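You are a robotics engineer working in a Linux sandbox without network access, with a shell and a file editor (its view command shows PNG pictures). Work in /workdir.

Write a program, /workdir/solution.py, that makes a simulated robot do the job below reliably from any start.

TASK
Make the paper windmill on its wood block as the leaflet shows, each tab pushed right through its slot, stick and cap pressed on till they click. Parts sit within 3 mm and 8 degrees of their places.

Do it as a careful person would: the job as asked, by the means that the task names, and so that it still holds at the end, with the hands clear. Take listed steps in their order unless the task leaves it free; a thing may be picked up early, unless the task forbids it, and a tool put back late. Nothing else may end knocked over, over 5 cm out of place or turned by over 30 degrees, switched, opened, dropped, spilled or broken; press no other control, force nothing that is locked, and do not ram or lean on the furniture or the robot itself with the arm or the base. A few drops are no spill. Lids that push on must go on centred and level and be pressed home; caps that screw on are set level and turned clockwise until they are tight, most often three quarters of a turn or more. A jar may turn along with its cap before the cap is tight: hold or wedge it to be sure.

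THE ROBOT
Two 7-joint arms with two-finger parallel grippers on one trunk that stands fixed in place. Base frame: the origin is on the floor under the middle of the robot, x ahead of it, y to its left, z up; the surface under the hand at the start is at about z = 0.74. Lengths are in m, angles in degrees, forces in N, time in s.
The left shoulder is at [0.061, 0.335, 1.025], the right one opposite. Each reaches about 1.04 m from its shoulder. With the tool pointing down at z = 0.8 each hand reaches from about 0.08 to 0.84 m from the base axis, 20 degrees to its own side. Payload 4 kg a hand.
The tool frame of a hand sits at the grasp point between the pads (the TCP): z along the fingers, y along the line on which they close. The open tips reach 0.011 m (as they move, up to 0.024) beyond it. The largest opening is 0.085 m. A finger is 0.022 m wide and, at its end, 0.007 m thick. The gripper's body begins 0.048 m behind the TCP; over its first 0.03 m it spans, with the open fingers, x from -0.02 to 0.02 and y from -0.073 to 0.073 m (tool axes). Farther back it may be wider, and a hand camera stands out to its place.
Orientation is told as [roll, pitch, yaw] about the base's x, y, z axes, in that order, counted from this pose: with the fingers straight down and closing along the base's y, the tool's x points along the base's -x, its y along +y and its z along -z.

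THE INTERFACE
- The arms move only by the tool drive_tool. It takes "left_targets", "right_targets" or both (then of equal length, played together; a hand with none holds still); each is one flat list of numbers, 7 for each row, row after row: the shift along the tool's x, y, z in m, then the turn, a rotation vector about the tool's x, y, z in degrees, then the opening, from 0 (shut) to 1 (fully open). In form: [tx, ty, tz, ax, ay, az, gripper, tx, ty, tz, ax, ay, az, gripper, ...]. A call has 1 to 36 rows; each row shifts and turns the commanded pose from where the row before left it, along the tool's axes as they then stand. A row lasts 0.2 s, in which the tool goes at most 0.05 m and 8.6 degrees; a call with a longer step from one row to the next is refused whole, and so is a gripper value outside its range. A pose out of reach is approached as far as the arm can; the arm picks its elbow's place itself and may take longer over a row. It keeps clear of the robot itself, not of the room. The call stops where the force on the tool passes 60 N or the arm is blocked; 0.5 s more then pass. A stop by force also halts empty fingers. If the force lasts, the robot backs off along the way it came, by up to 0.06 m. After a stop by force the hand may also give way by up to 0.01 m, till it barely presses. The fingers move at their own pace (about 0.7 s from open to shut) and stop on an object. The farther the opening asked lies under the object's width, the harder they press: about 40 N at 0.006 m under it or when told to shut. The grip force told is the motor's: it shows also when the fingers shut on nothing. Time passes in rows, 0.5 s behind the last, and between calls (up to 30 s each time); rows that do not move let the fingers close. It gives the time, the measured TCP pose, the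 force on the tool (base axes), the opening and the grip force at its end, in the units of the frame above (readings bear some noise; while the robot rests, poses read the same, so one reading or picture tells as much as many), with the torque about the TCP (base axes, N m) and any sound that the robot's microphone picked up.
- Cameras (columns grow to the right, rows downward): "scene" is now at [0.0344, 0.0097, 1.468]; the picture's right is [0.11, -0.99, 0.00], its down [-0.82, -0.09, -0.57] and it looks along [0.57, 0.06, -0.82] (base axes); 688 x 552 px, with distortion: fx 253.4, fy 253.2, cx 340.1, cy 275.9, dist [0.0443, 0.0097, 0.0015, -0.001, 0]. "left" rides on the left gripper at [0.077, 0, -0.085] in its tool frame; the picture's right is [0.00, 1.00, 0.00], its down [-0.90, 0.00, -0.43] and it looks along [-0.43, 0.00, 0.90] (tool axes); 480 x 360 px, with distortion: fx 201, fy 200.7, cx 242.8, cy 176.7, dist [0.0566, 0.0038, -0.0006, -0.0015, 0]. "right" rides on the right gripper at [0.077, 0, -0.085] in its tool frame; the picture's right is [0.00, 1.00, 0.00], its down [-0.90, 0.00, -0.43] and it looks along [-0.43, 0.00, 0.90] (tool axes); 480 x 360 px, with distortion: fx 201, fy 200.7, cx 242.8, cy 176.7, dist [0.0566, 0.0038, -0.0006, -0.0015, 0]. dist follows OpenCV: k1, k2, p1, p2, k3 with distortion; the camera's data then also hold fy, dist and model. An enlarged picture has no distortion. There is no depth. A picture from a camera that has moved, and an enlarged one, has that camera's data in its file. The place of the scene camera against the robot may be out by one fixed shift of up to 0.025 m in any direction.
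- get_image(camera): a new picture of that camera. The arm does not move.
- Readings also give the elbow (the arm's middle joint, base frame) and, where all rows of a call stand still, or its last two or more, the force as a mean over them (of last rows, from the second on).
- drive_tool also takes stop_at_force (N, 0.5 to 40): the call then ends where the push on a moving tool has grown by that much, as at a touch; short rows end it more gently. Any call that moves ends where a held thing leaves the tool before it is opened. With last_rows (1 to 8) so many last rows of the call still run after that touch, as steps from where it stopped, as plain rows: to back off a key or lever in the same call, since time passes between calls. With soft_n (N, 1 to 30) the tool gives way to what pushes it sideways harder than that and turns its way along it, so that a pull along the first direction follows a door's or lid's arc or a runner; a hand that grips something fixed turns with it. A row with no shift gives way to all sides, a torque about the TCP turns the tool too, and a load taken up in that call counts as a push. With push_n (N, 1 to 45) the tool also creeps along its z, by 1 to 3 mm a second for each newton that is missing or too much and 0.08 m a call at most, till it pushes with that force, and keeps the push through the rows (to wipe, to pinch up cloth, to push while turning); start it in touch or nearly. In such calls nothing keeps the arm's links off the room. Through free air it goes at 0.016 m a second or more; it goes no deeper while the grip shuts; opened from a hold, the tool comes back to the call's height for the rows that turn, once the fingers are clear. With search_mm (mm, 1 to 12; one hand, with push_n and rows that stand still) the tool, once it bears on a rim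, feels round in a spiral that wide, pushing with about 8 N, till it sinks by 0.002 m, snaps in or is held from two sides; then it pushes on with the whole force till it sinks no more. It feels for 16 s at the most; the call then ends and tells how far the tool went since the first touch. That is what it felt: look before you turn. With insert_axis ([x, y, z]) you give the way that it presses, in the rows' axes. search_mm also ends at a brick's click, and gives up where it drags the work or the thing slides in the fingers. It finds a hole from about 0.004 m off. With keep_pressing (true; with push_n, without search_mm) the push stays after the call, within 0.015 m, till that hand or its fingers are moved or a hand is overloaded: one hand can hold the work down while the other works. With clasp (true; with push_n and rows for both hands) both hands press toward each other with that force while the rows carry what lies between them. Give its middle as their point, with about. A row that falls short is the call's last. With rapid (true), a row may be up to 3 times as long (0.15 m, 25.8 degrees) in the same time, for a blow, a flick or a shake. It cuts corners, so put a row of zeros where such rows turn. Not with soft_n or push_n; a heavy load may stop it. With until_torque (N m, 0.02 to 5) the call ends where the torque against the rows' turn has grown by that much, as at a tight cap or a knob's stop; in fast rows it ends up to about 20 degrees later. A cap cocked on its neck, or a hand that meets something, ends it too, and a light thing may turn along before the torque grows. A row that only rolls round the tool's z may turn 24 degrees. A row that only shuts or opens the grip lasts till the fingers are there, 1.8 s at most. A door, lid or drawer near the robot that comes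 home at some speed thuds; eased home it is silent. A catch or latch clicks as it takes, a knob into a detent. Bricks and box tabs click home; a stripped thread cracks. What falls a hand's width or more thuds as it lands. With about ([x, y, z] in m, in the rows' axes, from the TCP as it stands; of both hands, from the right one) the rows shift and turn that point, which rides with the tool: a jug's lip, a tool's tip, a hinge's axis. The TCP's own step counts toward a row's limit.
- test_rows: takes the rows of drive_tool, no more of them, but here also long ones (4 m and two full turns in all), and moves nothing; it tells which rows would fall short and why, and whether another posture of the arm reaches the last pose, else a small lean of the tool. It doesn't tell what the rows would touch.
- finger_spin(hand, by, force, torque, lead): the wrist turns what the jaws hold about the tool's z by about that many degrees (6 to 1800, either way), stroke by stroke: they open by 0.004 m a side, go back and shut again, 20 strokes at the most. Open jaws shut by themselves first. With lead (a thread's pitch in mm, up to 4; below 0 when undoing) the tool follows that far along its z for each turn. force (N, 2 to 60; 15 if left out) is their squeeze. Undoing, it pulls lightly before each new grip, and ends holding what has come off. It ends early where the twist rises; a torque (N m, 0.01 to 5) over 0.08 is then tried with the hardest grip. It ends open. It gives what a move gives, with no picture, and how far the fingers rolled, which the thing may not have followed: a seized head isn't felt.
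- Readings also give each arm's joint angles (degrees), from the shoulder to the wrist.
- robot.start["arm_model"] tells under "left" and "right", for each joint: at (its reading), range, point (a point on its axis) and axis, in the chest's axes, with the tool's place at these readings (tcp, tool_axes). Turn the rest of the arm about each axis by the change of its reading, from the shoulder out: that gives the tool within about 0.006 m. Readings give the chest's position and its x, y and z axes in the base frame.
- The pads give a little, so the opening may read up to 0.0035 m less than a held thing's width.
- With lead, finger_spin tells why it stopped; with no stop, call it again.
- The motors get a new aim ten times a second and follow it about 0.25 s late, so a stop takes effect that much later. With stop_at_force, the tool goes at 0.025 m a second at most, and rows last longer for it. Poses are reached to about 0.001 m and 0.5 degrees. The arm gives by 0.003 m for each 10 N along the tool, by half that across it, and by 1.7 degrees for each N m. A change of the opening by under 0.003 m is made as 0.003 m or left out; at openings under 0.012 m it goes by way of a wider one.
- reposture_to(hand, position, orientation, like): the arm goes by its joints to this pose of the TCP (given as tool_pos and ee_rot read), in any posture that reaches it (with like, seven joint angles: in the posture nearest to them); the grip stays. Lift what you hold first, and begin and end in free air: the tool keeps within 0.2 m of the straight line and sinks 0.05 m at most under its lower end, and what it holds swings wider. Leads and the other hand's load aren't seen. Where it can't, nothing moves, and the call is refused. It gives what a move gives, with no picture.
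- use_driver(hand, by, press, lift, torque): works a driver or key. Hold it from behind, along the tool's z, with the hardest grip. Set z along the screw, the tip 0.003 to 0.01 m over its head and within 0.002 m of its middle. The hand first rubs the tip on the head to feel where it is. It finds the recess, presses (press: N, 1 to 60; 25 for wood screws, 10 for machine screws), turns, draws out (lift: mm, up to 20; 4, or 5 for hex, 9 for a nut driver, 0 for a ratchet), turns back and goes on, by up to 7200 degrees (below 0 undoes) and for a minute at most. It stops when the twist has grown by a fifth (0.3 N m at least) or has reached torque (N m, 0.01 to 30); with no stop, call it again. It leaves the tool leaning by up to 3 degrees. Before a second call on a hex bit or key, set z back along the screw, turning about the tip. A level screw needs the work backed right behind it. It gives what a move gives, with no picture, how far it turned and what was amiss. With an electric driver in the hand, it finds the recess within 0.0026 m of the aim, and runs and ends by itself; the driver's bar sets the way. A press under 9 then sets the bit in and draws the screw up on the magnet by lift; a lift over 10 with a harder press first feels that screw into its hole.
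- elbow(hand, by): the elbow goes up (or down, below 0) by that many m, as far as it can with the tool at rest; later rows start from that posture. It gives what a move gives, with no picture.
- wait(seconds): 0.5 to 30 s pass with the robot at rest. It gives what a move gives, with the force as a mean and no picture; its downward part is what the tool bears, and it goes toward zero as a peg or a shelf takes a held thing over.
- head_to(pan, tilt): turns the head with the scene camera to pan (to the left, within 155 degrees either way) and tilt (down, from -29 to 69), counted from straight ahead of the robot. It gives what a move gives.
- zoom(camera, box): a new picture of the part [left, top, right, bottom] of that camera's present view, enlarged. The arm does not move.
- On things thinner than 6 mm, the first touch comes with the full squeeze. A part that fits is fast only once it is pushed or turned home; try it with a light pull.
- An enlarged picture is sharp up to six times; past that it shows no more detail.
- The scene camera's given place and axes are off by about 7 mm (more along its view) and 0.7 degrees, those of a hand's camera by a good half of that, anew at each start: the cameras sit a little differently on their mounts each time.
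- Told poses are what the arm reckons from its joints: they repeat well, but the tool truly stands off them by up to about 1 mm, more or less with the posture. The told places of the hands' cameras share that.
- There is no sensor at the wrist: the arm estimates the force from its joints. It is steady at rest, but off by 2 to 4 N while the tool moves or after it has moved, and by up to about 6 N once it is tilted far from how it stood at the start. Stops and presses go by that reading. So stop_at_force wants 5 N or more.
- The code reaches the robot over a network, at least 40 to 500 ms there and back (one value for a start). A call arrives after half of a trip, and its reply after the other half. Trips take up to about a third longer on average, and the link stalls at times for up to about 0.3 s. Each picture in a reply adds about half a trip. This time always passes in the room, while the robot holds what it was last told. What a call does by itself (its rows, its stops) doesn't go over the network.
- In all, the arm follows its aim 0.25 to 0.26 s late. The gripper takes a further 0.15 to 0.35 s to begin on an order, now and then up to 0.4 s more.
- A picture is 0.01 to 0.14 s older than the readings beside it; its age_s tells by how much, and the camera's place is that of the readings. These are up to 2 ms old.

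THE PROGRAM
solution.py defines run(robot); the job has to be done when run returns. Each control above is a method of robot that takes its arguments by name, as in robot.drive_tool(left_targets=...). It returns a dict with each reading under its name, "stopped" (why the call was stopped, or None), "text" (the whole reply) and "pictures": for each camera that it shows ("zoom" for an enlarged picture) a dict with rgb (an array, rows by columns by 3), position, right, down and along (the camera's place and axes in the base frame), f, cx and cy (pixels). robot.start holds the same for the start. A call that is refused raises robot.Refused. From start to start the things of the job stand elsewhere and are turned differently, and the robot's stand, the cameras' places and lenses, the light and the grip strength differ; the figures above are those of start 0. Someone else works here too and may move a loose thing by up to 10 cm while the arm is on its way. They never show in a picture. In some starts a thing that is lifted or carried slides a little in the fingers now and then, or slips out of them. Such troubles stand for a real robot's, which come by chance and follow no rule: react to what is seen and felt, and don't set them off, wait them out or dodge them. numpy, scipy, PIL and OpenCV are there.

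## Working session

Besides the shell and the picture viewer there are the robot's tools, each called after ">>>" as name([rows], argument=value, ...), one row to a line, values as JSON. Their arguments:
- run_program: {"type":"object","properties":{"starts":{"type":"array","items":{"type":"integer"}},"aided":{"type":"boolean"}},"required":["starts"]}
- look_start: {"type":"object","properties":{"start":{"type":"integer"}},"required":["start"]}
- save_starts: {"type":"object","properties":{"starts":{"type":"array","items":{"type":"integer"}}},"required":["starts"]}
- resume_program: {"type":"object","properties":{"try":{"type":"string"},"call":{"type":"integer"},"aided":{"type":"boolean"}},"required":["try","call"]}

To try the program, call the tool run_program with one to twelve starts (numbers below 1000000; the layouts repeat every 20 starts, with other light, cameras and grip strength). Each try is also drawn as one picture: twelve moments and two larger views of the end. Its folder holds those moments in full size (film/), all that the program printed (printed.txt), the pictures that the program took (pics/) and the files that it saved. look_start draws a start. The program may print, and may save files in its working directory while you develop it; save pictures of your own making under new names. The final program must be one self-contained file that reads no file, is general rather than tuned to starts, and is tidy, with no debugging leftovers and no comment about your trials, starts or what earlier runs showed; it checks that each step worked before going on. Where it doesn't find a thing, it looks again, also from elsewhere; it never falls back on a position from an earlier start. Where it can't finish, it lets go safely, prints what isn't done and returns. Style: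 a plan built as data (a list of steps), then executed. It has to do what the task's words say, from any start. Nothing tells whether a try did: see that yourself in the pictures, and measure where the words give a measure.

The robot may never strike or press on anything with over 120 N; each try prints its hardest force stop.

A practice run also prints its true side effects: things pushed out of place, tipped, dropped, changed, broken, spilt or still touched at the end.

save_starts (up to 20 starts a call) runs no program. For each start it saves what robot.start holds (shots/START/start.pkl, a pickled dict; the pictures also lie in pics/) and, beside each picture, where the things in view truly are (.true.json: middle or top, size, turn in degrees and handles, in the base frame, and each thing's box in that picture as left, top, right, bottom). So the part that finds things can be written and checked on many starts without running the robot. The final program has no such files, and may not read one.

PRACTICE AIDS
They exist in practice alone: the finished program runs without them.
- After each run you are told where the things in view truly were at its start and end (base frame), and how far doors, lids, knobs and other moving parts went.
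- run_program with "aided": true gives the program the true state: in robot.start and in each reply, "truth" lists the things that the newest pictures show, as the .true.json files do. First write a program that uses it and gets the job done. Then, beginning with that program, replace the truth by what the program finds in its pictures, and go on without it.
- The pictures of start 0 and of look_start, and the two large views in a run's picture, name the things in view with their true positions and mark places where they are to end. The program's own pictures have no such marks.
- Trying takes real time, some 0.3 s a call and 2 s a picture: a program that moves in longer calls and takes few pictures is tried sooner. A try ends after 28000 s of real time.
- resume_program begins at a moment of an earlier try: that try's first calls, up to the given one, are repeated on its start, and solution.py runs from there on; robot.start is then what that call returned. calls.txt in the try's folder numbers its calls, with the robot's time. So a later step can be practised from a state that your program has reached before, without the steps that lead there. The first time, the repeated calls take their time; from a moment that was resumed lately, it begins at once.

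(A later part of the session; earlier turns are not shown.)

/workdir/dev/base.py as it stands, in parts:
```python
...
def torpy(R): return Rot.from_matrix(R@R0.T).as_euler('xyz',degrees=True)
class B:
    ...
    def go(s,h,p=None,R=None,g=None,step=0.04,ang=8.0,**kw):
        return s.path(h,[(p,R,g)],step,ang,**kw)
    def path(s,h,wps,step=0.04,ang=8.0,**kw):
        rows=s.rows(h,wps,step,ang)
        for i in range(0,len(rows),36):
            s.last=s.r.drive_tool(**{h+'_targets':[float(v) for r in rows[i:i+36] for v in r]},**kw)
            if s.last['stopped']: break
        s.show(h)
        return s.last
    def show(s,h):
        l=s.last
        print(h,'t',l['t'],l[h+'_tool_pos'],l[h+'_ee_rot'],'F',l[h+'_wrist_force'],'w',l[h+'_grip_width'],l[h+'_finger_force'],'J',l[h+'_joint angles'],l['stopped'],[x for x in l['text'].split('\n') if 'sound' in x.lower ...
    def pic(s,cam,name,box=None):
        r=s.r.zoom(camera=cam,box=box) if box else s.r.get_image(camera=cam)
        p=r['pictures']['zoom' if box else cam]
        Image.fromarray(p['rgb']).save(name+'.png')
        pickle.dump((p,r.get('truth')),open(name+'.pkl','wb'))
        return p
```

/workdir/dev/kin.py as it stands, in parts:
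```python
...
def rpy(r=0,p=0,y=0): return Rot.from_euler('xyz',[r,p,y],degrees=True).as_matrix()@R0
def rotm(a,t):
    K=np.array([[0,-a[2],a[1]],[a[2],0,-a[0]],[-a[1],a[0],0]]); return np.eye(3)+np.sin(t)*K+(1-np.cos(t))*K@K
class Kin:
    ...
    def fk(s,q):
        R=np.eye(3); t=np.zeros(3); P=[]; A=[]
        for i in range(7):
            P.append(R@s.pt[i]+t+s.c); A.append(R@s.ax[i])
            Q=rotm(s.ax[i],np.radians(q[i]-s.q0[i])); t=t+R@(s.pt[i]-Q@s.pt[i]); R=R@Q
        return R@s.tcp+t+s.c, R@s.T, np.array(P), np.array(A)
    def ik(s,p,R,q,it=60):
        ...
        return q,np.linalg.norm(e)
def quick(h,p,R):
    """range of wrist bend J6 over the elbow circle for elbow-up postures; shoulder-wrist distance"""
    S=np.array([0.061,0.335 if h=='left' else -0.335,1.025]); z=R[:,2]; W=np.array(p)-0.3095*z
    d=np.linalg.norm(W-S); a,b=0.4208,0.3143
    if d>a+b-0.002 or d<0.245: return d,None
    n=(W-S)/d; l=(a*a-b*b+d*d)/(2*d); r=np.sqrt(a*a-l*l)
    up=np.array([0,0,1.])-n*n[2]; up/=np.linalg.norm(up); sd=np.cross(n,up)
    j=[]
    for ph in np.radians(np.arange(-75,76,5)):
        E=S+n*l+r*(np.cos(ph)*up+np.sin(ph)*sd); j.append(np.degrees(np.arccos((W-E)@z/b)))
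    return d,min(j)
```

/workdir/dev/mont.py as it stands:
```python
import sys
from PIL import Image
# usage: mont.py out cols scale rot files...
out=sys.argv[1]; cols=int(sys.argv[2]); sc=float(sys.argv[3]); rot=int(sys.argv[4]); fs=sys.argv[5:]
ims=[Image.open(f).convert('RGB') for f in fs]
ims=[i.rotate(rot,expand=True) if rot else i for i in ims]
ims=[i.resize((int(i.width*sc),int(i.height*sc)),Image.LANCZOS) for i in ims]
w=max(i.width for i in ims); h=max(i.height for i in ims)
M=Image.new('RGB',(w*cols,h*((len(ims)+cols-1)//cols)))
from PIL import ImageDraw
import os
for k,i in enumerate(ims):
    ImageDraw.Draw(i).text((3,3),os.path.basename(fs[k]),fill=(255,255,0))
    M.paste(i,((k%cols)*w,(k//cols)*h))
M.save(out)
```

View /tmp/m.png

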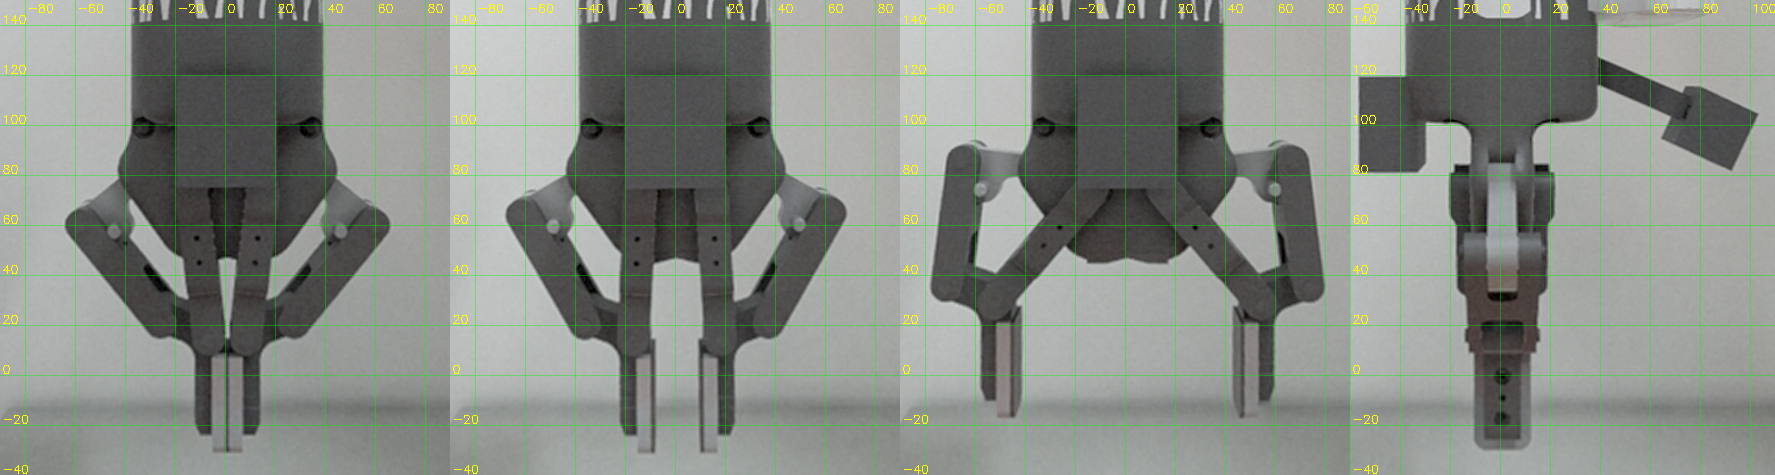

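```bash
cd /workdir
cat >> dev/base.py <<'E'
def hinge(l,n):
    d={t['name']:t for t in l.get('truth',[])}
    g=lambda k:d.get('windmill card %s %s'%(n,k),{}).get('now')
    c=d.get('windmill card',{})
    return g('vane'),g('tip'),c.get('centre'),c.get('yaw'),c.get('tilt')
def frame(z,y):
    z=np.array(z,float); z/=np.linalg.norm(z); y=np.array(y,float); y-=z*(y@z); y/=np.linalg.norm(y)
    return np.stack([np.cross(y,z),y,z],1)
def reach(w): return 0.024-0.013*(w/0.085)**2.6
UP=np.array([0,0,1.])
E
cat > dev/e5.py <<'E'
def run(robot):
    b=B(robot); b.show=lambda h:None
    C=np.array([0.475,0.065,0.7755]); s=2**-.5
    U=np.array([-s,-s,0]); V=np.cross(UP,U)
    def P(u,v,z): return C+(u*U+v*V+z*UP)/1000
    b.go('left',[0.52,0.22,0.93],rpy(0,45,-120))
    def R(t):  # closing axis in the vane's plane of motion, camera on the -v side
        z=-U*np.cos(np.radians(t))-UP*np.sin(np.radians(t))
        return frame(z,np.cross(z,V))
    b.go('right',[0.40,-0.15,0.95],rpy(0,0,-45))
    print(torpy(R(90)))
    def tip(u,v,z,t,g=0,**k):
        Q=R(t); b.go('right',P(u,v,z)-Q[:,2]*0.024,Q,g,**k)
    tip(150,15,40,50); b.show=B.show.__get__(b); b.show('right'); b.show=lambda h:None
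    tip(140,15,-14,50)
    b.pic('left','a0',[120,60,360,240]); b.pic('scene','b0',[280,220,400,316])
    k=1
    for (u,z) in [(122,-14),(118,-4),(112,10),(100,25),(85,40),(120,60)]:
        tip(u,15,z,50,step=0.005)
        b.pic('left','a%d'%k,[120,60,360,240]); k+=1
        r=robot.wait(seconds=0.5)
        print(u,z,hinge(r,'fourth'),r['right_wrist_force'])
E
cat dev/base.py dev/e5.py > solution.py
```

```text
(no output)
```

>>> run_program(starts=[1], aided=true)

```text
start 1: the program ran to its end; ended at 32 s after 24 calls; force stops 0; side effects: none; picture: runs/008_start1/film.png
truly, at the start (base frame, m): hub bead middle [0.514, 0.374, 0.746], turned -136.0 degrees; hub bead middle [0.455, 0.278, 0.757], turned -153.0 degrees; windmill card middle [0.475, 0.065, 0.776], turned -45.0 degrees; pinned stick middle [0.477, 0.23, 0.781], turned 0.0 degrees; pin cap middle [0.605, 0.303, 0.76], turned -122.0 degrees; windmill card fourth tip middle [0.421, -0.021, 0.776], turned to -0.0 degrees (shut 149.0, open 0.0); windmill card fourth vane middle [0.461, -0.007, 0.776], turned to -0.0 degrees (shut 80.0, open 0.0); windmill card third vane middle [0.403, 0.079, 0.776], turned to -0.0 degrees (shut 80.0, open 0.0); windmill card third tip middle [0.389, 0.119, 0.776], turned to -0.0 degrees (shut 149.0, open 0.0); paper windmill board middle [0.475, -0.055, 0.765], turned -90.0 degrees; windmill card first vane middle [0.547, 0.051, 0.776], turned to -0.0 degrees (shut 80.0, open 0.0); windmill card second vane middle [0.489, 0.137, 0.776], turned to -0.0 degrees (shut 80.0, open 0.0); windmill card first tip middle [0.561, 0.011, 0.776], turned to -0.0 degrees (shut 149.0, open 0.0); windmill card second tip middle [0.529, 0.151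, 0.776], turned to -0.0 degrees (shut 149.0, open 0.0); bamboo handle middle [0.475, -0.348, 0.791], turned -90.0 degrees
truly, at the end (base frame, m): hub bead middle [0.514, 0.374, 0.746], turned -136.0 degrees; hub bead middle [0.455, 0.278, 0.757], turned -153.0 degrees; windmill card middle [0.475, 0.065, 0.776], turned -46.0 degrees; pinned stick middle [0.477, 0.23, 0.781], turned 0.0 degrees; pin cap middle [0.605, 0.303, 0.76], turned -122.0 degrees; windmill card fourth tip middle [0.42, -0.021, 0.775], turned to -0.7 degrees (shut 149.0, open 0.0); windmill card fourth vane middle [0.46, -0.007, 0.776], turned to -0.6 degrees (shut 80.0, open 0.0); paper windmill board middle [0.475, -0.055, 0.765], turned -90.0 degrees; windmill card third vane middle [0.404, 0.08, 0.776], turned to -0.0 degrees (shut 80.0, open 0.0); windmill card third tip middle [0.39, 0.12, 0.776], turned to -0.0 degrees (shut 149.0, open 0.0); windmill card first tip middle [0.561, 0.009, 0.776], turned to -0.0 degrees (shut 149.0, open 0.0); windmill card first vane middle [0.547, 0.05, 0.776], turned to -0.0 degrees (shut 80.0, open 0.0); windmill card second tip middle [0.531, 0.15, 0.776], turned to -0.0 degrees (shut 149.0, open 0.0); windmill card second vane middle [0.491, 0.136, 0.776], turned to -0.0 degrees (shut 80.0, open 0.0)
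truly, parts that move: windmill card fourth tip turns from 149 (shut) to 0 (open) degrees: -0 at the start, -0.7 to -0 on the way, -0.7 at the end; windmill card fourth vane turns from 80 (shut) to 0 (open) degrees: -0 at the start, -0.6 to -0 on the way, -0.6 at the end; windmill card third vane turns from 80 (shut) to 0 (open) degrees: -0 at the start, -0 to -0 on the way, -0 at the end; windmill card third tip turns from 149 (shut) to 0 (open) degrees: -0 at the start, -0 to -0 on the way, -0 at the end; windmill card first vane turns from 80 (shut) to 0 (open) degrees: -0 at the start, -0 to -0 on the way, -0 at the end; windmill card second vane turns from 80 (shut) to 0 (open) degrees: -0 at the start, -0 to -0 on the way, -0 at the end; windmill card first tip turns from 149 (shut) to 0 (open) degrees: -0 at the start, -0 to -0 on the way, -0 at the end; windmill card second tip turns from 149 (shut) to 0 (open) degrees: -0 at the start, -0 to -0 on the way, -0 at the end
[  0.   0. 135.]
right t 11.0 [0.3737, -0.0724, 0.8503] [-38.6, 8.0, 157.3] F [2.9, -1.3, 1.2] w 0.0 27.5 J [-4.1, 32.4, -37.4, 145.2, -175.2, 25.8, 132.3] None []
122 -14 (-0.0, -0.0, [0.475, 0.065, 0.776], -45.0, 0) [0.9, -1.8, 0.7]
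118 -4 (-0.6, -0.7, [0.475, 0.065, 0.78], -45.0, 4) [1.7, -2.6, 1.6]
112 10 (-0.6, -0.7, [0.475, 0.065, 0.776], -46.0, 0) [2.0, -4.1, 0.5]
100 25 (-0.6, -0.7, [0.475, 0.065, 0.776], -46.0, 0) [1.4, -2.5, -0.8]
85 40 (-0.6, -0.7, [0.475, 0.065, 0.776], -46.0, 0) [2.6, -1.9, 1.2]
120 60 (-0.6, -0.7, [0.475, 0.065, 0.776], -46.0, 0) [2.1, -1.8, -1.3]
```

```bash
cd /workdir/runs/008*; python3 ../../dev/mont.py /tmp/m.png 4 0.9 180 a?.png
```

```text
(no output)
```

View /tmp/m.png

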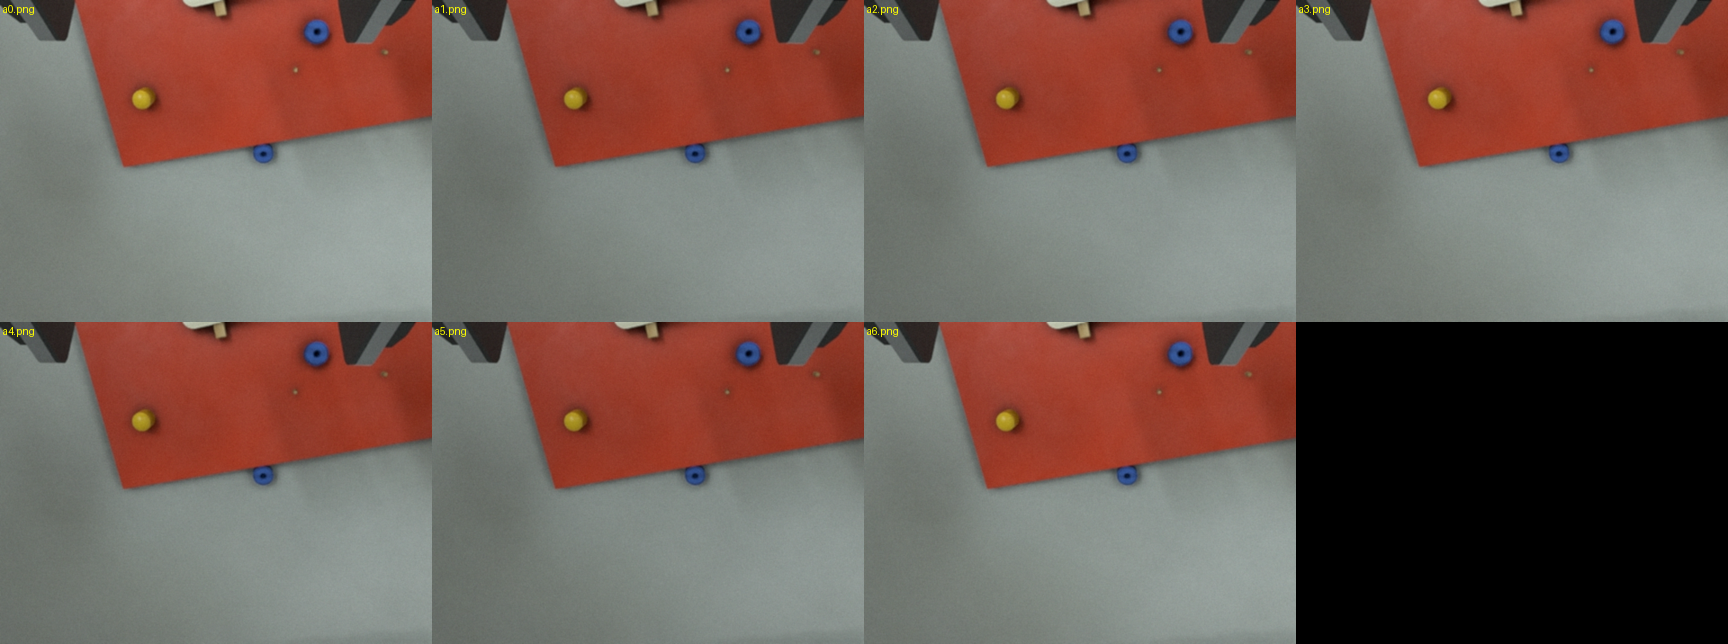

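```bash
cd /workdir; python3 - <<'E'
k=open('dev/kin.py').read()
k=k[k.index('def rotm'):k.index('def quick')]
open('dev/base.py','a').write(k+'''
def margin(K,q):
    return np.minimum(q-K.rng[:,0],K.rng[:,1]-q)
def postures(K,h,p,R):
    sg=1 if h=='left' else -1
    out=[]
    for j1 in (0,45,90):
      for j3 in (-50,0,50):
        for j7 in (-100,100):
            q,e=K.ik(p,R,[j1,30,j3,90,0,60,j7])
            if e<1e-3:
                P=K.fk(q)[2]
                m=margin(K,q)
                out.append((np.sum(np.maximum(0,40-m)**2)/100+ (1.45-P[3][2])*30+max(0,0.12-sg*P[3][1])*100,q))
    out.sort(key=lambda a:a[0]); return out
def repost(b,h,p,R):
    K=Kin(b.r.start,h); o=postures(K,h,p,R); print('like',np.round(o[0][1]))
    b.last=b.r.reposture_to(hand=h,position=[float(x) for x in p],orientation=[float(x) for x in torpy(R)],like=[float(x) for x in o[0][1]])
    B.show(b,h)
''')
E
cat > dev/e5.py <<'E'
def run(robot):
    b=B(robot); b.show=lambda h:None
    C=np.array([0.575,0.115,0.7755]); s=2**-.5
    U=np.array([-s,-s,0]); V=np.cross(UP,U)
    def P(u,v,z): return C+(u*U+v*V+z*UP)/1000
    RL=rpy(0,40,-110)@np.eye(3); RL=frame([0.15,-0.62,-0.77],[1,0.2,0]); 
    if RL[2,0]<0: RL=frame([0.15,-0.62,-0.77],[-1,-0.2,0])
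    repost(b,'left',P(-25,-15,100)-RL[:,2]*0.024,RL)
    b.go('left',P(-25,-15,20)-RL[:,2]*0.024,RL,0)
    b.go('left',P(-25,-15,2)-RL[:,2]*0.024,RL,0,step=0.002,stop_at_force=6); B.show(b,'left')
    def R(t):
        z=-U*np.cos(np.radians(t))-UP*np.sin(np.radians(t))
        return frame(z,np.cross(z,V))
    print(R(90)[:,0],V)
    repost(b,'right',P(150,15,100)-R(55)[:,2]*0.024,R(55))
    def tip(u,v,z,t,g=0,**k):
        Q=R(t); b.go('right',P(u,v,z)-Q[:,2]*0.024,Q,g,**k)
    print(robot.test_rows(right_targets=[0,0,0.05,0,0,0,0, 0,0,0.5,0,0,0,0])['text'])
    tip(150,15,40,55); B.show(b,'right')
    tip(150,15,-17,55)
    b.pic('right','a0'); b.pic('scene','b0',[280,220,400,316]); b.pic('left','c0')
    k=1
    for (u,z) in [(126,-17),(124,-6),(120,10),(110,25),(95,40),(75,50),(55,55),(35,55),(20,50),(60,75),(140,80)]:
        tip(u,15,z,55,step=0.005)
        b.pic('right','a%x'%k); k+=1
        r=robot.wait(seconds=0.5)
        print(u,z,hinge(r,'fourth'),r['right_wrist_force'],r['left_wrist_force'])
    for i in range(3):
        r=robot.wait(seconds=5); print(hinge(r,'fourth'))
E
cat dev/base.py dev/e5.py > solution.py
```

```text
(no output)
```

>>> run_program(starts=[13], aided=true)

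```text
start 13: the program ran to its end; ended at 101 s after 46 calls; force stops 0; side effects: pw wheel is still touched; picture: runs/009_start13/film.png
truly, at the start (base frame, m): hub bead middle [0.454, 0.387, 0.757], turned 140.0 degrees; hub bead middle [0.719, 0.405, 0.757], turned -89.0 degrees; windmill card middle [0.575, 0.115, 0.776], turned -45.0 degrees; pinned stick middle [0.577, 0.28, 0.781], turned 0.0 degrees; pin cap middle [0.686, 0.336, 0.76], turned -21.0 degrees; windmill card fourth tip middle [0.521, 0.029, 0.776], turned to -0.0 degrees (shut 149.0, open 0.0); windmill card third vane middle [0.503, 0.129, 0.776], turned to -0.0 degrees (shut 80.0, open 0.0); windmill card fourth vane middle [0.561, 0.043, 0.776], turned to -0.0 degrees (shut 80.0, open 0.0); windmill card third tip middle [0.489, 0.169, 0.776], turned to -0.0 degrees (shut 149.0, open 0.0); paper windmill board middle [0.575, -0.005, 0.765], turned -90.0 degrees; windmill card second vane middle [0.589, 0.187, 0.776], turned to -0.0 degrees (shut 80.0, open 0.0); windmill card second tip middle [0.629, 0.201, 0.776], turned to -0.0 degrees (shut 149.0, open 0.0); windmill card first vane middle [0.647, 0.101, 0.776], turned to -0.0 degrees (shut 80.0, open 0.0); windmill card first tip middle [0.661, 0.061, 0.776], turned to -0.0 degrees (shut 149.0, open 0.0)
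truly, at the end (base frame, m): hub bead middle [0.454, 0.387, 0.757], turned 140.0 degrees; hub bead middle [0.719, 0.405, 0.757], turned -89.0 degrees; windmill card middle [0.576, 0.115, 0.776], turned -44.0 degrees; pinned stick middle [0.577, 0.28, 0.781], turned 0.0 degrees; pin cap middle [0.686, 0.336, 0.76], turned -21.0 degrees; windmill card second vane middle [0.589, 0.187, 0.776], turned to 1.2 degrees (shut 80.0, open 0.0); windmill card second tip middle [0.629, 0.203, 0.777], turned to -0.0 degrees (shut 149.0, open 0.0); windmill card third vane middle [0.504, 0.128, 0.776], turned to -0.0 degrees (shut 80.0, open 0.0); windmill card first vane middle [0.648, 0.103, 0.776], turned to -0.0 degrees (shut 80.0, open 0.0); windmill card third tip middle [0.489, 0.167, 0.776], turned to -0.0 degrees (shut 149.0, open 0.0); windmill card fourth tip middle [0.532, 0.036, 0.802], turned to 50.6 degrees (shut 149.0, open 0.0); windmill card fourth vane middle [0.564, 0.043, 0.78], turned to 13.8 degrees (shut 80.0, open 0.0); windmill card first tip middle [0.664, 0.063, 0.776], turned to -0.0 degrees (shut 149.0, open 0.0); paper windmill board middle [0.575, -0.005, 0.765], turned -90.0 degrees; bamboo handle middle [0.575, -0.298, 0.791], turned -90.0 degrees; paper windmill leaflet middle [0.915, -0.087, 0.873], turned -77.0 degrees
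truly, parts that move: windmill card fourth tip turns from 149 (shut) to 0 (open) degrees: -0 at the start, -0 to 90.5 on the way, 50.6 at the end; windmill card third vane turns from 80 (shut) to 0 (open) degrees: -0 at the start, -0 to -0 on the way, -0 at the end; windmill card fourth vane turns from 80 (shut) to 0 (open) degrees: -0 at the start, -0 to 30.5 on the way, 13.8 at the end; windmill card third tip turns from 149 (shut) to 0 (open) degrees: -0 at the start, -0 to -0 on the way, -0 at the end; windmill card second vane turns from 80 (shut) to 0 (open) degrees: -0 at the start, -0 to 1.3 on the way, 1.2 at the end; windmill card second tip turns from 149 (shut) to 0 (open) degrees: -0 at the start, -0 to -0 on the way, -0 at the end; windmill card first vane turns from 80 (shut) to 0 (open) degrees: -0 at the start, -0 to -0 on the way, -0 at the end; windmill card first tip turns from 149 (shut) to 0 (open) degrees: -0 at the start, -0 to -0 on the way, -0 at the end
like [ -3.  37.  -1.  99. -54.  50. 119.]
left t 14.4 [0.5787, 0.1584, 0.8943] [-1.3, 39.4, 101.4] F [0.3, -1.4, 0.0] w 0.0851 0.1 J [-3.9, 37.4, -2.1, 98.8, -53.1, 49.3, 118.4] None []
left t 19.3 [0.5785, 0.1577, 0.8019] [-1.8, 39.7, 101.1] F [-0.8, -0.7, -0.7] w 0.0 24.7 J [-6.3, 47.8, -5.7, 101.5, -61.5, 40.4, 132.8] stopped in row 9 (left hand): the force on the tool changed by as much as was asked; the commanded pose now lies on the row's line, as far along as the tool got []
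[ 0.70710678 -0.70710678  0.        ] [ 0.70710678 -0.70710678  0.        ]
like [  23.   25.  -14.  122.   26.   -1. -106.]
right t 32.6 [0.4695, -0.0113, 0.8951] [-34.9, 0.0, 135.3] F [0.2, -0.9, 0.0] w 0.0851 0.1 J [22.2, 24.8, -15.2, 122.0, 12.4, -0.4, -91.2] None []
every row is in reach
right t 34.9 [0.4703, -0.0111, 0.8358] [-35.0, 0.0, 134.7] F [0.0, -0.8, 0.0] w 0.0 27.7 J [28.3, 32.8, -7.8, 125.2, 10.2, -12.4, -89.5] None []
126 -17 (3.7, 3.9, [0.576, 0.115, 0.776], -44.0, 0) [-0.7, -1.2, -0.2] [-0.2, -1.1, -1.3]
124 -6 (8.9, 9.3, [0.576, 0.115, 0.776], -44.0, 0) [-0.7, -1.3, -0.3] [-1.0, -1.3, -1.2]
120 10 (13.8, 12.8, [0.576, 0.115, 0.777], -44.0, 1) [0.4, 0.0, 0.4] [-0.7, -1.4, 0.1]
110 25 (15.0, 31.2, [0.576, 0.115, 0.777], -44.0, 1) [-1.5, -1.3, -1.5] [-0.6, -1.1, 0.2]
95 40 (19.7, 49.5, [0.576, 0.115, 0.777], -44.0, 2) [-0.8, -1.1, -0.6] [-0.6, -1.1, 0.4]
75 50 (30.5, 64.2, [0.576, 0.115, 0.777], -44.0, 1) [-1.0, -0.5, -0.3] [-0.4, -1.2, 0.0]
55 55 (28.8, 90.5, [0.576, 0.115, 0.776], -44.0, 0) [-1.1, -0.8, -0.7] [-0.7, -0.9, -1.4]
35 55 (13.8, 50.7, [0.576, 0.115, 0.776], -44.0, 0) [-0.3, 0.3, -0.3] [-0.5, -1.0, -1.4]
20 50 (13.8, 50.7, [0.576, 0.115, 0.776], -44.0, 0) [-0.8, -0.8, -1.9] [-0.5, -0.9, -1.3]
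60 75 (13.8, 50.7, [0.576, 0.115, 0.776], -44.0, 0) [-0.9, -1.3, -0.6] [-0.5, -1.1, -1.3]
140 80 (13.8, 50.7, [0.576, 0.115, 0.776], -44.0, 0) [1.2, 0.1, 0.2] [-0.5, -0.9, -1.3]
(13.8, 50.7, [0.576, 0.115, 0.776], -44.0, 0)
(13.8, 50.6, [0.576, 0.115, 0.776], -44.0, 0)
(13.8, 50.6, [0.576, 0.115, 0.776], -44.0, 0)
```

```bash
cd /workdir/runs/009*; python3 ../../dev/mont.py /tmp/m.png 4 0.9 0 a[024689b].png c0.png
```

```text
(no output)
```

View /tmp/m.png

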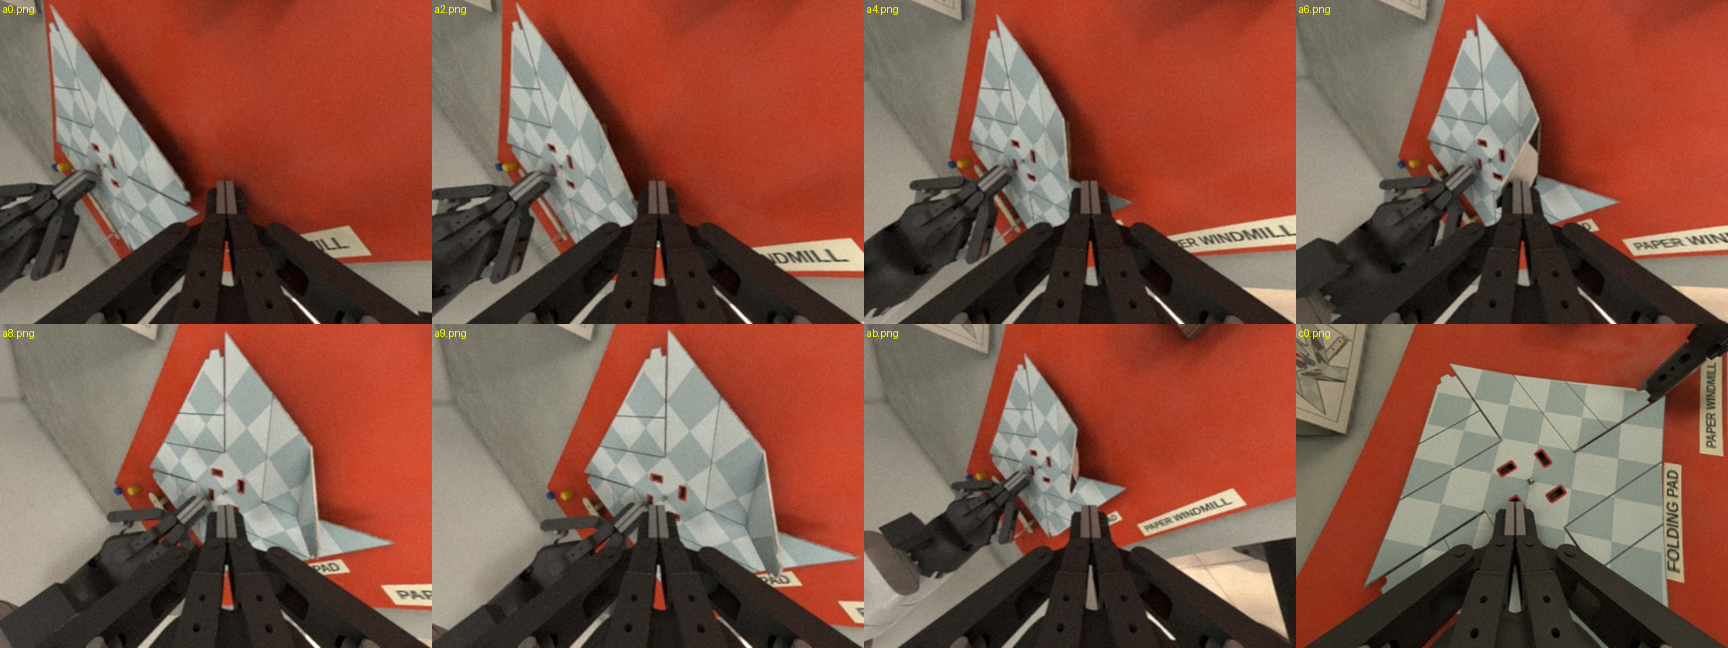

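```bash
cd /workdir
cat > dev/e6.py <<'E'
def reach(w): return 0.0107-0.0433+np.sqrt(0.05715**2-(w/2-0.0052)**2)
def run(robot):
    b=B(robot); b.show=lambda h:None
    C=np.array([0.575,0.115,0.776]); s=2**-.5
    U=np.array([-s,-s,0]); V=np.cross(UP,U)
    def P(u,v,z): return C+(u*U+v*V+z*UP)/1000
    RL=frame([0.15,-0.66,-0.72],[1,0.2,0]); 
    if RL[2,0]<0: RL=frame([0.15,-0.66,-0.72],[-1,-0.2,0])
    repost(b,'left',P(-15,-30,100)-RL[:,2]*0.024,RL)
    b.go('left',P(-15,-30,20)-RL[:,2]*0.024,RL,0)
    b.go('left',P(-15,-30,7)-RL[:,2]*0.024,RL,0,step=0.002); B.show(b,'left')
    def R(a):
        z=-U*np.sin(np.radians(a))-UP*np.cos(np.radians(a))
        return frame(z,-np.cross(z,V))
    repost(b,'right',P(150,15,100)-R(35)[:,2]*0.024,R(35))
    def pose(u,z,w,a,v=15):
        Q=R(a); n=-U*np.cos(np.radians(a))+UP*np.sin(np.radians(a))
        return (P(u,v,z)-n*w/2000-Q[:,2]*reach(w/1000),Q,w/85)
    b.path('right',[pose(150,40,0,35),pose(150,-17,0,35)]); B.show(b,'right')
    b.path('right',[pose(*x,0,35) for x in [(128,-17),(120,5),(105,22),(85,28),(65,28),(55,26)]],step=0.006)
    print(hinge(b.last,'fourth'))
    k=0
    for x in [(58,50,0,35),(62,50,45,35),(45,50,45,35),(35,45,45,35),(32,35,45,35),(36,30,35,35),(40,25,25,35),(42,22,18,35),(42,21,14,35),(40,20,14,35),(38,19,14,32),(36,18.5,14,29),(34,18,14,26),(32,18,14,26)]:
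        b.path('right',[pose(*x)]*2,step=0.004)
        b.pic('right','a%x'%k,[150,100,330,235]); k+=1
        l=b.last
        print(x,hinge(l,'fourth'),l['right_wrist_force'],l['left_wrist_force'],l['right_grip_width'],l['right_finger_force'],l['text'].split('head pan')[1][20:],l['stopped'])
    b.path('right',[pose(25,25,35,26)]*3+[pose(50,80,35,26)],step=0.005)
    print(hinge(b.last,'fourth')); b.pic('right','af',[150,60,330,195])
    print(b.last['text'])
E
cat dev/base.py dev/e6.py > solution.py
```

```text
(no output)
```

>>> run_program(starts=[13], aided=true)

```text
start 13: the program ran to its end; ended at 63 s after 36 calls; force stops 0; side effects: pw wheel is still touched; picture: runs/010_start13/film.png
truly, at the start (base frame, m): hub bead middle [0.454, 0.387, 0.757], turned 140.0 degrees; hub bead middle [0.719, 0.405, 0.757], turned -89.0 degrees; windmill card middle [0.575, 0.115, 0.776], turned -45.0 degrees; pinned stick middle [0.577, 0.28, 0.781], turned 0.0 degrees; pin cap middle [0.686, 0.336, 0.76], turned -21.0 degrees; windmill card fourth tip middle [0.521, 0.029, 0.776], turned to -0.0 degrees (shut 149.0, open 0.0); windmill card third vane middle [0.503, 0.129, 0.776], turned to -0.0 degrees (shut 80.0, open 0.0); windmill card fourth vane middle [0.561, 0.043, 0.776], turned to -0.0 degrees (shut 80.0, open 0.0); windmill card third tip middle [0.489, 0.169, 0.776], turned to -0.0 degrees (shut 149.0, open 0.0); paper windmill board middle [0.575, -0.005, 0.765], turned -90.0 degrees; windmill card second vane middle [0.589, 0.187, 0.776], turned to -0.0 degrees (shut 80.0, open 0.0); windmill card second tip middle [0.629, 0.201, 0.776], turned to -0.0 degrees (shut 149.0, open 0.0); windmill card first vane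 middle [0.647, 0.101, 0.776], turned to -0.0 degrees (shut 80.0, open 0.0); windmill card first tip middle [0.661, 0.061, 0.776], turned to -0.0 degrees (shut 149.0, open 0.0)
truly, at the end (base frame, m): hub bead middle [0.454, 0.387, 0.757], turned 140.0 degrees; hub bead middle [0.719, 0.405, 0.757], turned -89.0 degrees; windmill card middle [0.575, 0.116, 0.776], turned -44.0 degrees; pinned stick middle [0.577, 0.28, 0.781], turned 0.0 degrees; pin cap middle [0.686, 0.336, 0.76], turned -21.0 degrees; windmill card second vane middle [0.589, 0.188, 0.776], turned to 0.0 degrees (shut 80.0, open 0.0); windmill card third vane middle [0.504, 0.129, 0.776], turned to -0.0 degrees (shut 80.0, open 0.0); windmill card third tip middle [0.489, 0.169, 0.776], turned to -0.0 degrees (shut 149.0, open 0.0); windmill card fourth tip middle [0.527, 0.034, 0.791], turned to 51.9 degrees (shut 149.0, open 0.0); windmill card second tip middle [0.629, 0.203, 0.776], turned to -0.0 degrees (shut 149.0, open 0.0); windmill card fourth vane middle [0.562, 0.044, 0.776], turned to -0.2 degrees (shut 80.0, open 0.0); windmill card first vane middle [0.647, 0.102, 0.776], turned to -0.0 degrees (shut 80.0, open 0.0); paper windmill board middle [0.575, -0.005, 0.765], turned -90.0 degrees; windmill card first tip middle [0.662, 0.062, 0.776], turned to -0.0 degrees (shut 149.0, open 0.0); bamboo handle middle [0.575, -0.298, 0.791], turned -90.0 degrees; paper windmill leaflet middle [0.915, -0.087, 0.873], turned -77.0 degrees
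truly, parts that move: windmill card fourth tip turns from 149 (shut) to 0 (open) degrees: -0 at the start, -0 to 131.4 on the way, 51.9 at the end; windmill card third vane turns from 80 (shut) to 0 (open) degrees: -0 at the start, -0 to -0 on the way, -0 at the end; windmill card fourth vane turns from 80 (shut) to 0 (open) degrees: -0 at the start, -1.9 to 4.8 on the way, -0.2 at the end; windmill card third tip turns from 149 (shut) to 0 (open) degrees: -0 at the start, -0 to -0 on the way, -0 at the end; windmill card second vane turns from 80 (shut) to 0 (open) degrees: -0 at the start, -0 to -0 on the way, 0 at the end; windmill card second tip turns from 149 (shut) to 0 (open) degrees: -0 at the start, -0 to -0 on the way, -0 at the end; windmill card first vane turns from 80 (shut) to 0 (open) degrees: -0 at the start, -0 to -0 on the way, -0 at the end; windmill card first tip turns from 149 (shut) to 0 (open) degrees: -0 at the start, -0 to -0 on the way, -0 at the end
0.575, 0.116, 0.776], -44.0, 0)
(58, 50, 0, 35) (-0.2, 67.4, [0.575, 0.116, 0.776], -44.0, 0) [-1.0, -1.6, -0.8] [-0.6, -0.9, 2.3] 0.0 28.1  None
(62, 50, 45, 35) (-0.5, 33.6, [0.575, 0.116, 0.776], -44.0, 0) [1.6, -1.0, 1.9] [-0.7, -0.9, 2.3] 0.0451 0.1  None
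(45, 50, 45, 35) (-0.2, 50.9, [0.575, 0.116, 0.776], -44.0, 0) [-0.6, -0.9, -0.4] [-0.7, -0.9, 2.3] 0.0451 0.0  None
(35, 45, 45, 35) (-0.2, 51.9, [0.575, 0.116, 0.776], -45.0, 0) [0.4, 0.1, 1.4] [-0.6, -1.0, 2.3] 0.0451 0.1  None
(32, 35, 45, 35) (-1.9, 39.2, [0.575, 0.116, 0.776], -44.0, 0) [0.1, -0.7, -0.2] [-0.6, -0.9, 2.3] 0.0451 0.0  None
(36, 30, 35, 35) (-0.4, 39.4, [0.575, 0.116, 0.776], -44.0, 0) [0.2, -1.3, 0.6] [-0.6, -1.0, 2.3] 0.0352 0.0  None
(40, 25, 25, 35) (-0.3, 42.1, [0.575, 0.116, 0.776], -44.0, 0) [0.3, -0.9, 0.1] [-0.6, -1.1, 2.1] 0.0252 0.1  None
(42, 22, 18, 35) (-0.3, 44.9, [0.575, 0.116, 0.776], -44.0, 0) [-0.2, -1.0, -1.5] [-0.6, -1.1, 2.3] 0.0181 0.0  None
(42, 21, 14, 35) (-0.2, 48.6, [0.575, 0.116, 0.776], -44.0, 0) [-0.8, -0.5, -0.6] [-0.6, -1.0, 2.4] 0.0141 0.0  None
(40, 20, 14, 35) (-0.4, 46.8, [0.575, 0.116, 0.776], -44.0, 0) [-1.2, 0.6, -1.1] [-0.7, -1.0, 2.5] 0.0141 0.1  None
(38, 19, 14, 32) (-0.2, 51.8, [0.575, 0.116, 0.776], -44.0, 0) [0.1, -0.2, -0.5] [-0.7, -1.0, 2.2] 0.0141 0.0  None
(36, 18.5, 14, 29) (-0.2, 51.9, [0.575, 0.116, 0.776], -44.0, 0) [0.6, -0.9, 0.4] [-0.7, -1.1, 2.3] 0.0141 0.0  None
(34, 18, 14, 26) (-0.2, 51.9, [0.575, 0.116, 0.776], -44.0, 0) [-0.4, -1.1, -0.6] [-0.8, -1.1, 2.2] 0.0141 0.0  None
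(32, 18, 14, 26) (-0.2, 51.9, [0.575, 0.116, 0.776], -44.0, 0) [0.4, -1.1, 1.2] [-0.7, -1.1, 2.2] 0.0141 0.1  None
(-0.2, 51.9, [0.575, 0.116, 0.776], -44.0, 0)
t: 62.3
left_tool_pos: [0.5608, 0.1632, 0.8014]
left_ee_rot: [-1.0, 43.1, 101.4]
left_wrist_force: [-0.7, -1.2, 2.1]
left_torque: [0.22, 0.1, -0.03]
left_grip_width: 0.0
left_finger_force: 25.0
left_joint angles: [-11.2, 48.5, -9.2, 104.6, 116.1, -40.6, -41.3]
left_elbow: [0.3678, 0.3959, 1.3037]
right_tool_pos: [0.5316, 0.051, 0.869]
right_ee_rot: [26.0, -0.1, -44.9]
right_wrist_force: [-0.3, -0.5, -0.9]
right_torque: [0.1, -0.09, -0.1]
right_grip_width: 0.0352
right_finger_force: 0.0
right_joint angles: [26.8, 37.1, -15.7, 97.9, 17.2, 20.9, 83.1]
right_elbow: [0.2879, -0.2211, 1.3609]
right joints allow a turn about the tool's z of: [330.0, -130.0]
chest position: [-0.0001, -0.0001, 1.0249]
chest axes: [[1.0, 0.0, 0.0001], [0.0, 1.0, 0.0], [-0.0001, 0.0, 1.0]]
head pan, tilt: [7.1, 53.7]
```

```bash
cd /workdir/runs/010*; python3 ../../dev/mont.py /tmp/m.png 4 0.9 0 a[4689bcdf].png
```

```text
(no output)
```

View /tmp/m.png

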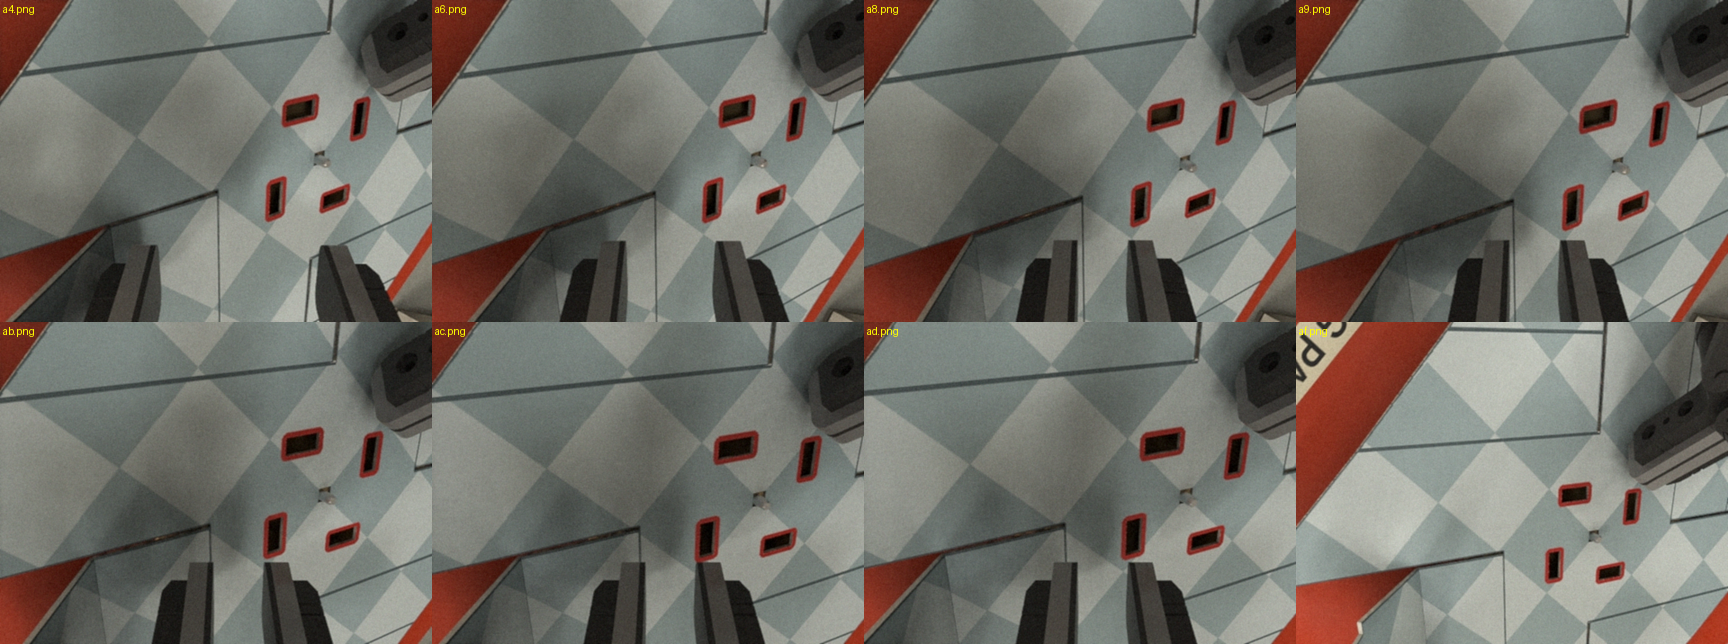

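```bash
cd /workdir; python3 - <<'E'
s=open('dev/e6.py').read()
i=s.index("    b.path('right',[pose(150,40")
s=s[:i]+'''    def log(x):
        l=b.last
        print(x,hinge(l,'fourth')[:2],hinge(l,'fourth')[3:],l['right_wrist_force'],l['right_grip_width'],l['text'].split('head pan')[1][20:],l['stopped'] or '')
    b.path('right',[pose(110,40,0,35,74),pose(100,-17,0,35,74)]); B.show(b,'right')
    b.path('right',[pose(82,-17,0,35,74),pose(80,0,0,35,74)],step=0.005); log(0)
    for th in (30,60,90,115):
        t=np.radians(th); c=np.array([44+24*np.cos(t),24*np.sin(t)])+np.array([5.3,-3.7])
        b.path('right',[pose(c[0],c[1],0,35,73)],step=0.004); log(th)
    b.path('right',[pose(90,30,0,35,73),pose(110,50,0,35,15)],step=0.01); log('rel')
    k=0
    for x in [(70,58,0,35),(55,58,0,35),(55,58,45,35),(42,56,45,35),(32,46,45,35),(30,35,45,35),(35,29,35,35),(39,25,25,35),(41,22,18,35),(42,21,14,35),(40,20,14,35),(38,19,14,32),(36,18.5,14,29),(34,18,14,26),(32,18,14,26)]:
        b.path('right',[pose(*x)]*2,step=0.004)
        b.pic('right','a%x'%k,[150,100,330,235]); k+=1
        log(x)
    b.path('right',[pose(25,25,35,26)]*3+[pose(50,80,35,26)],step=0.005)
    log('end'); b.pic('right','af',[150,60,330,195])
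'''
open('dev/e6.py','w').write(s)
E
cat dev/base.py dev/e6.py > solution.py
```

```text
(no output)
```

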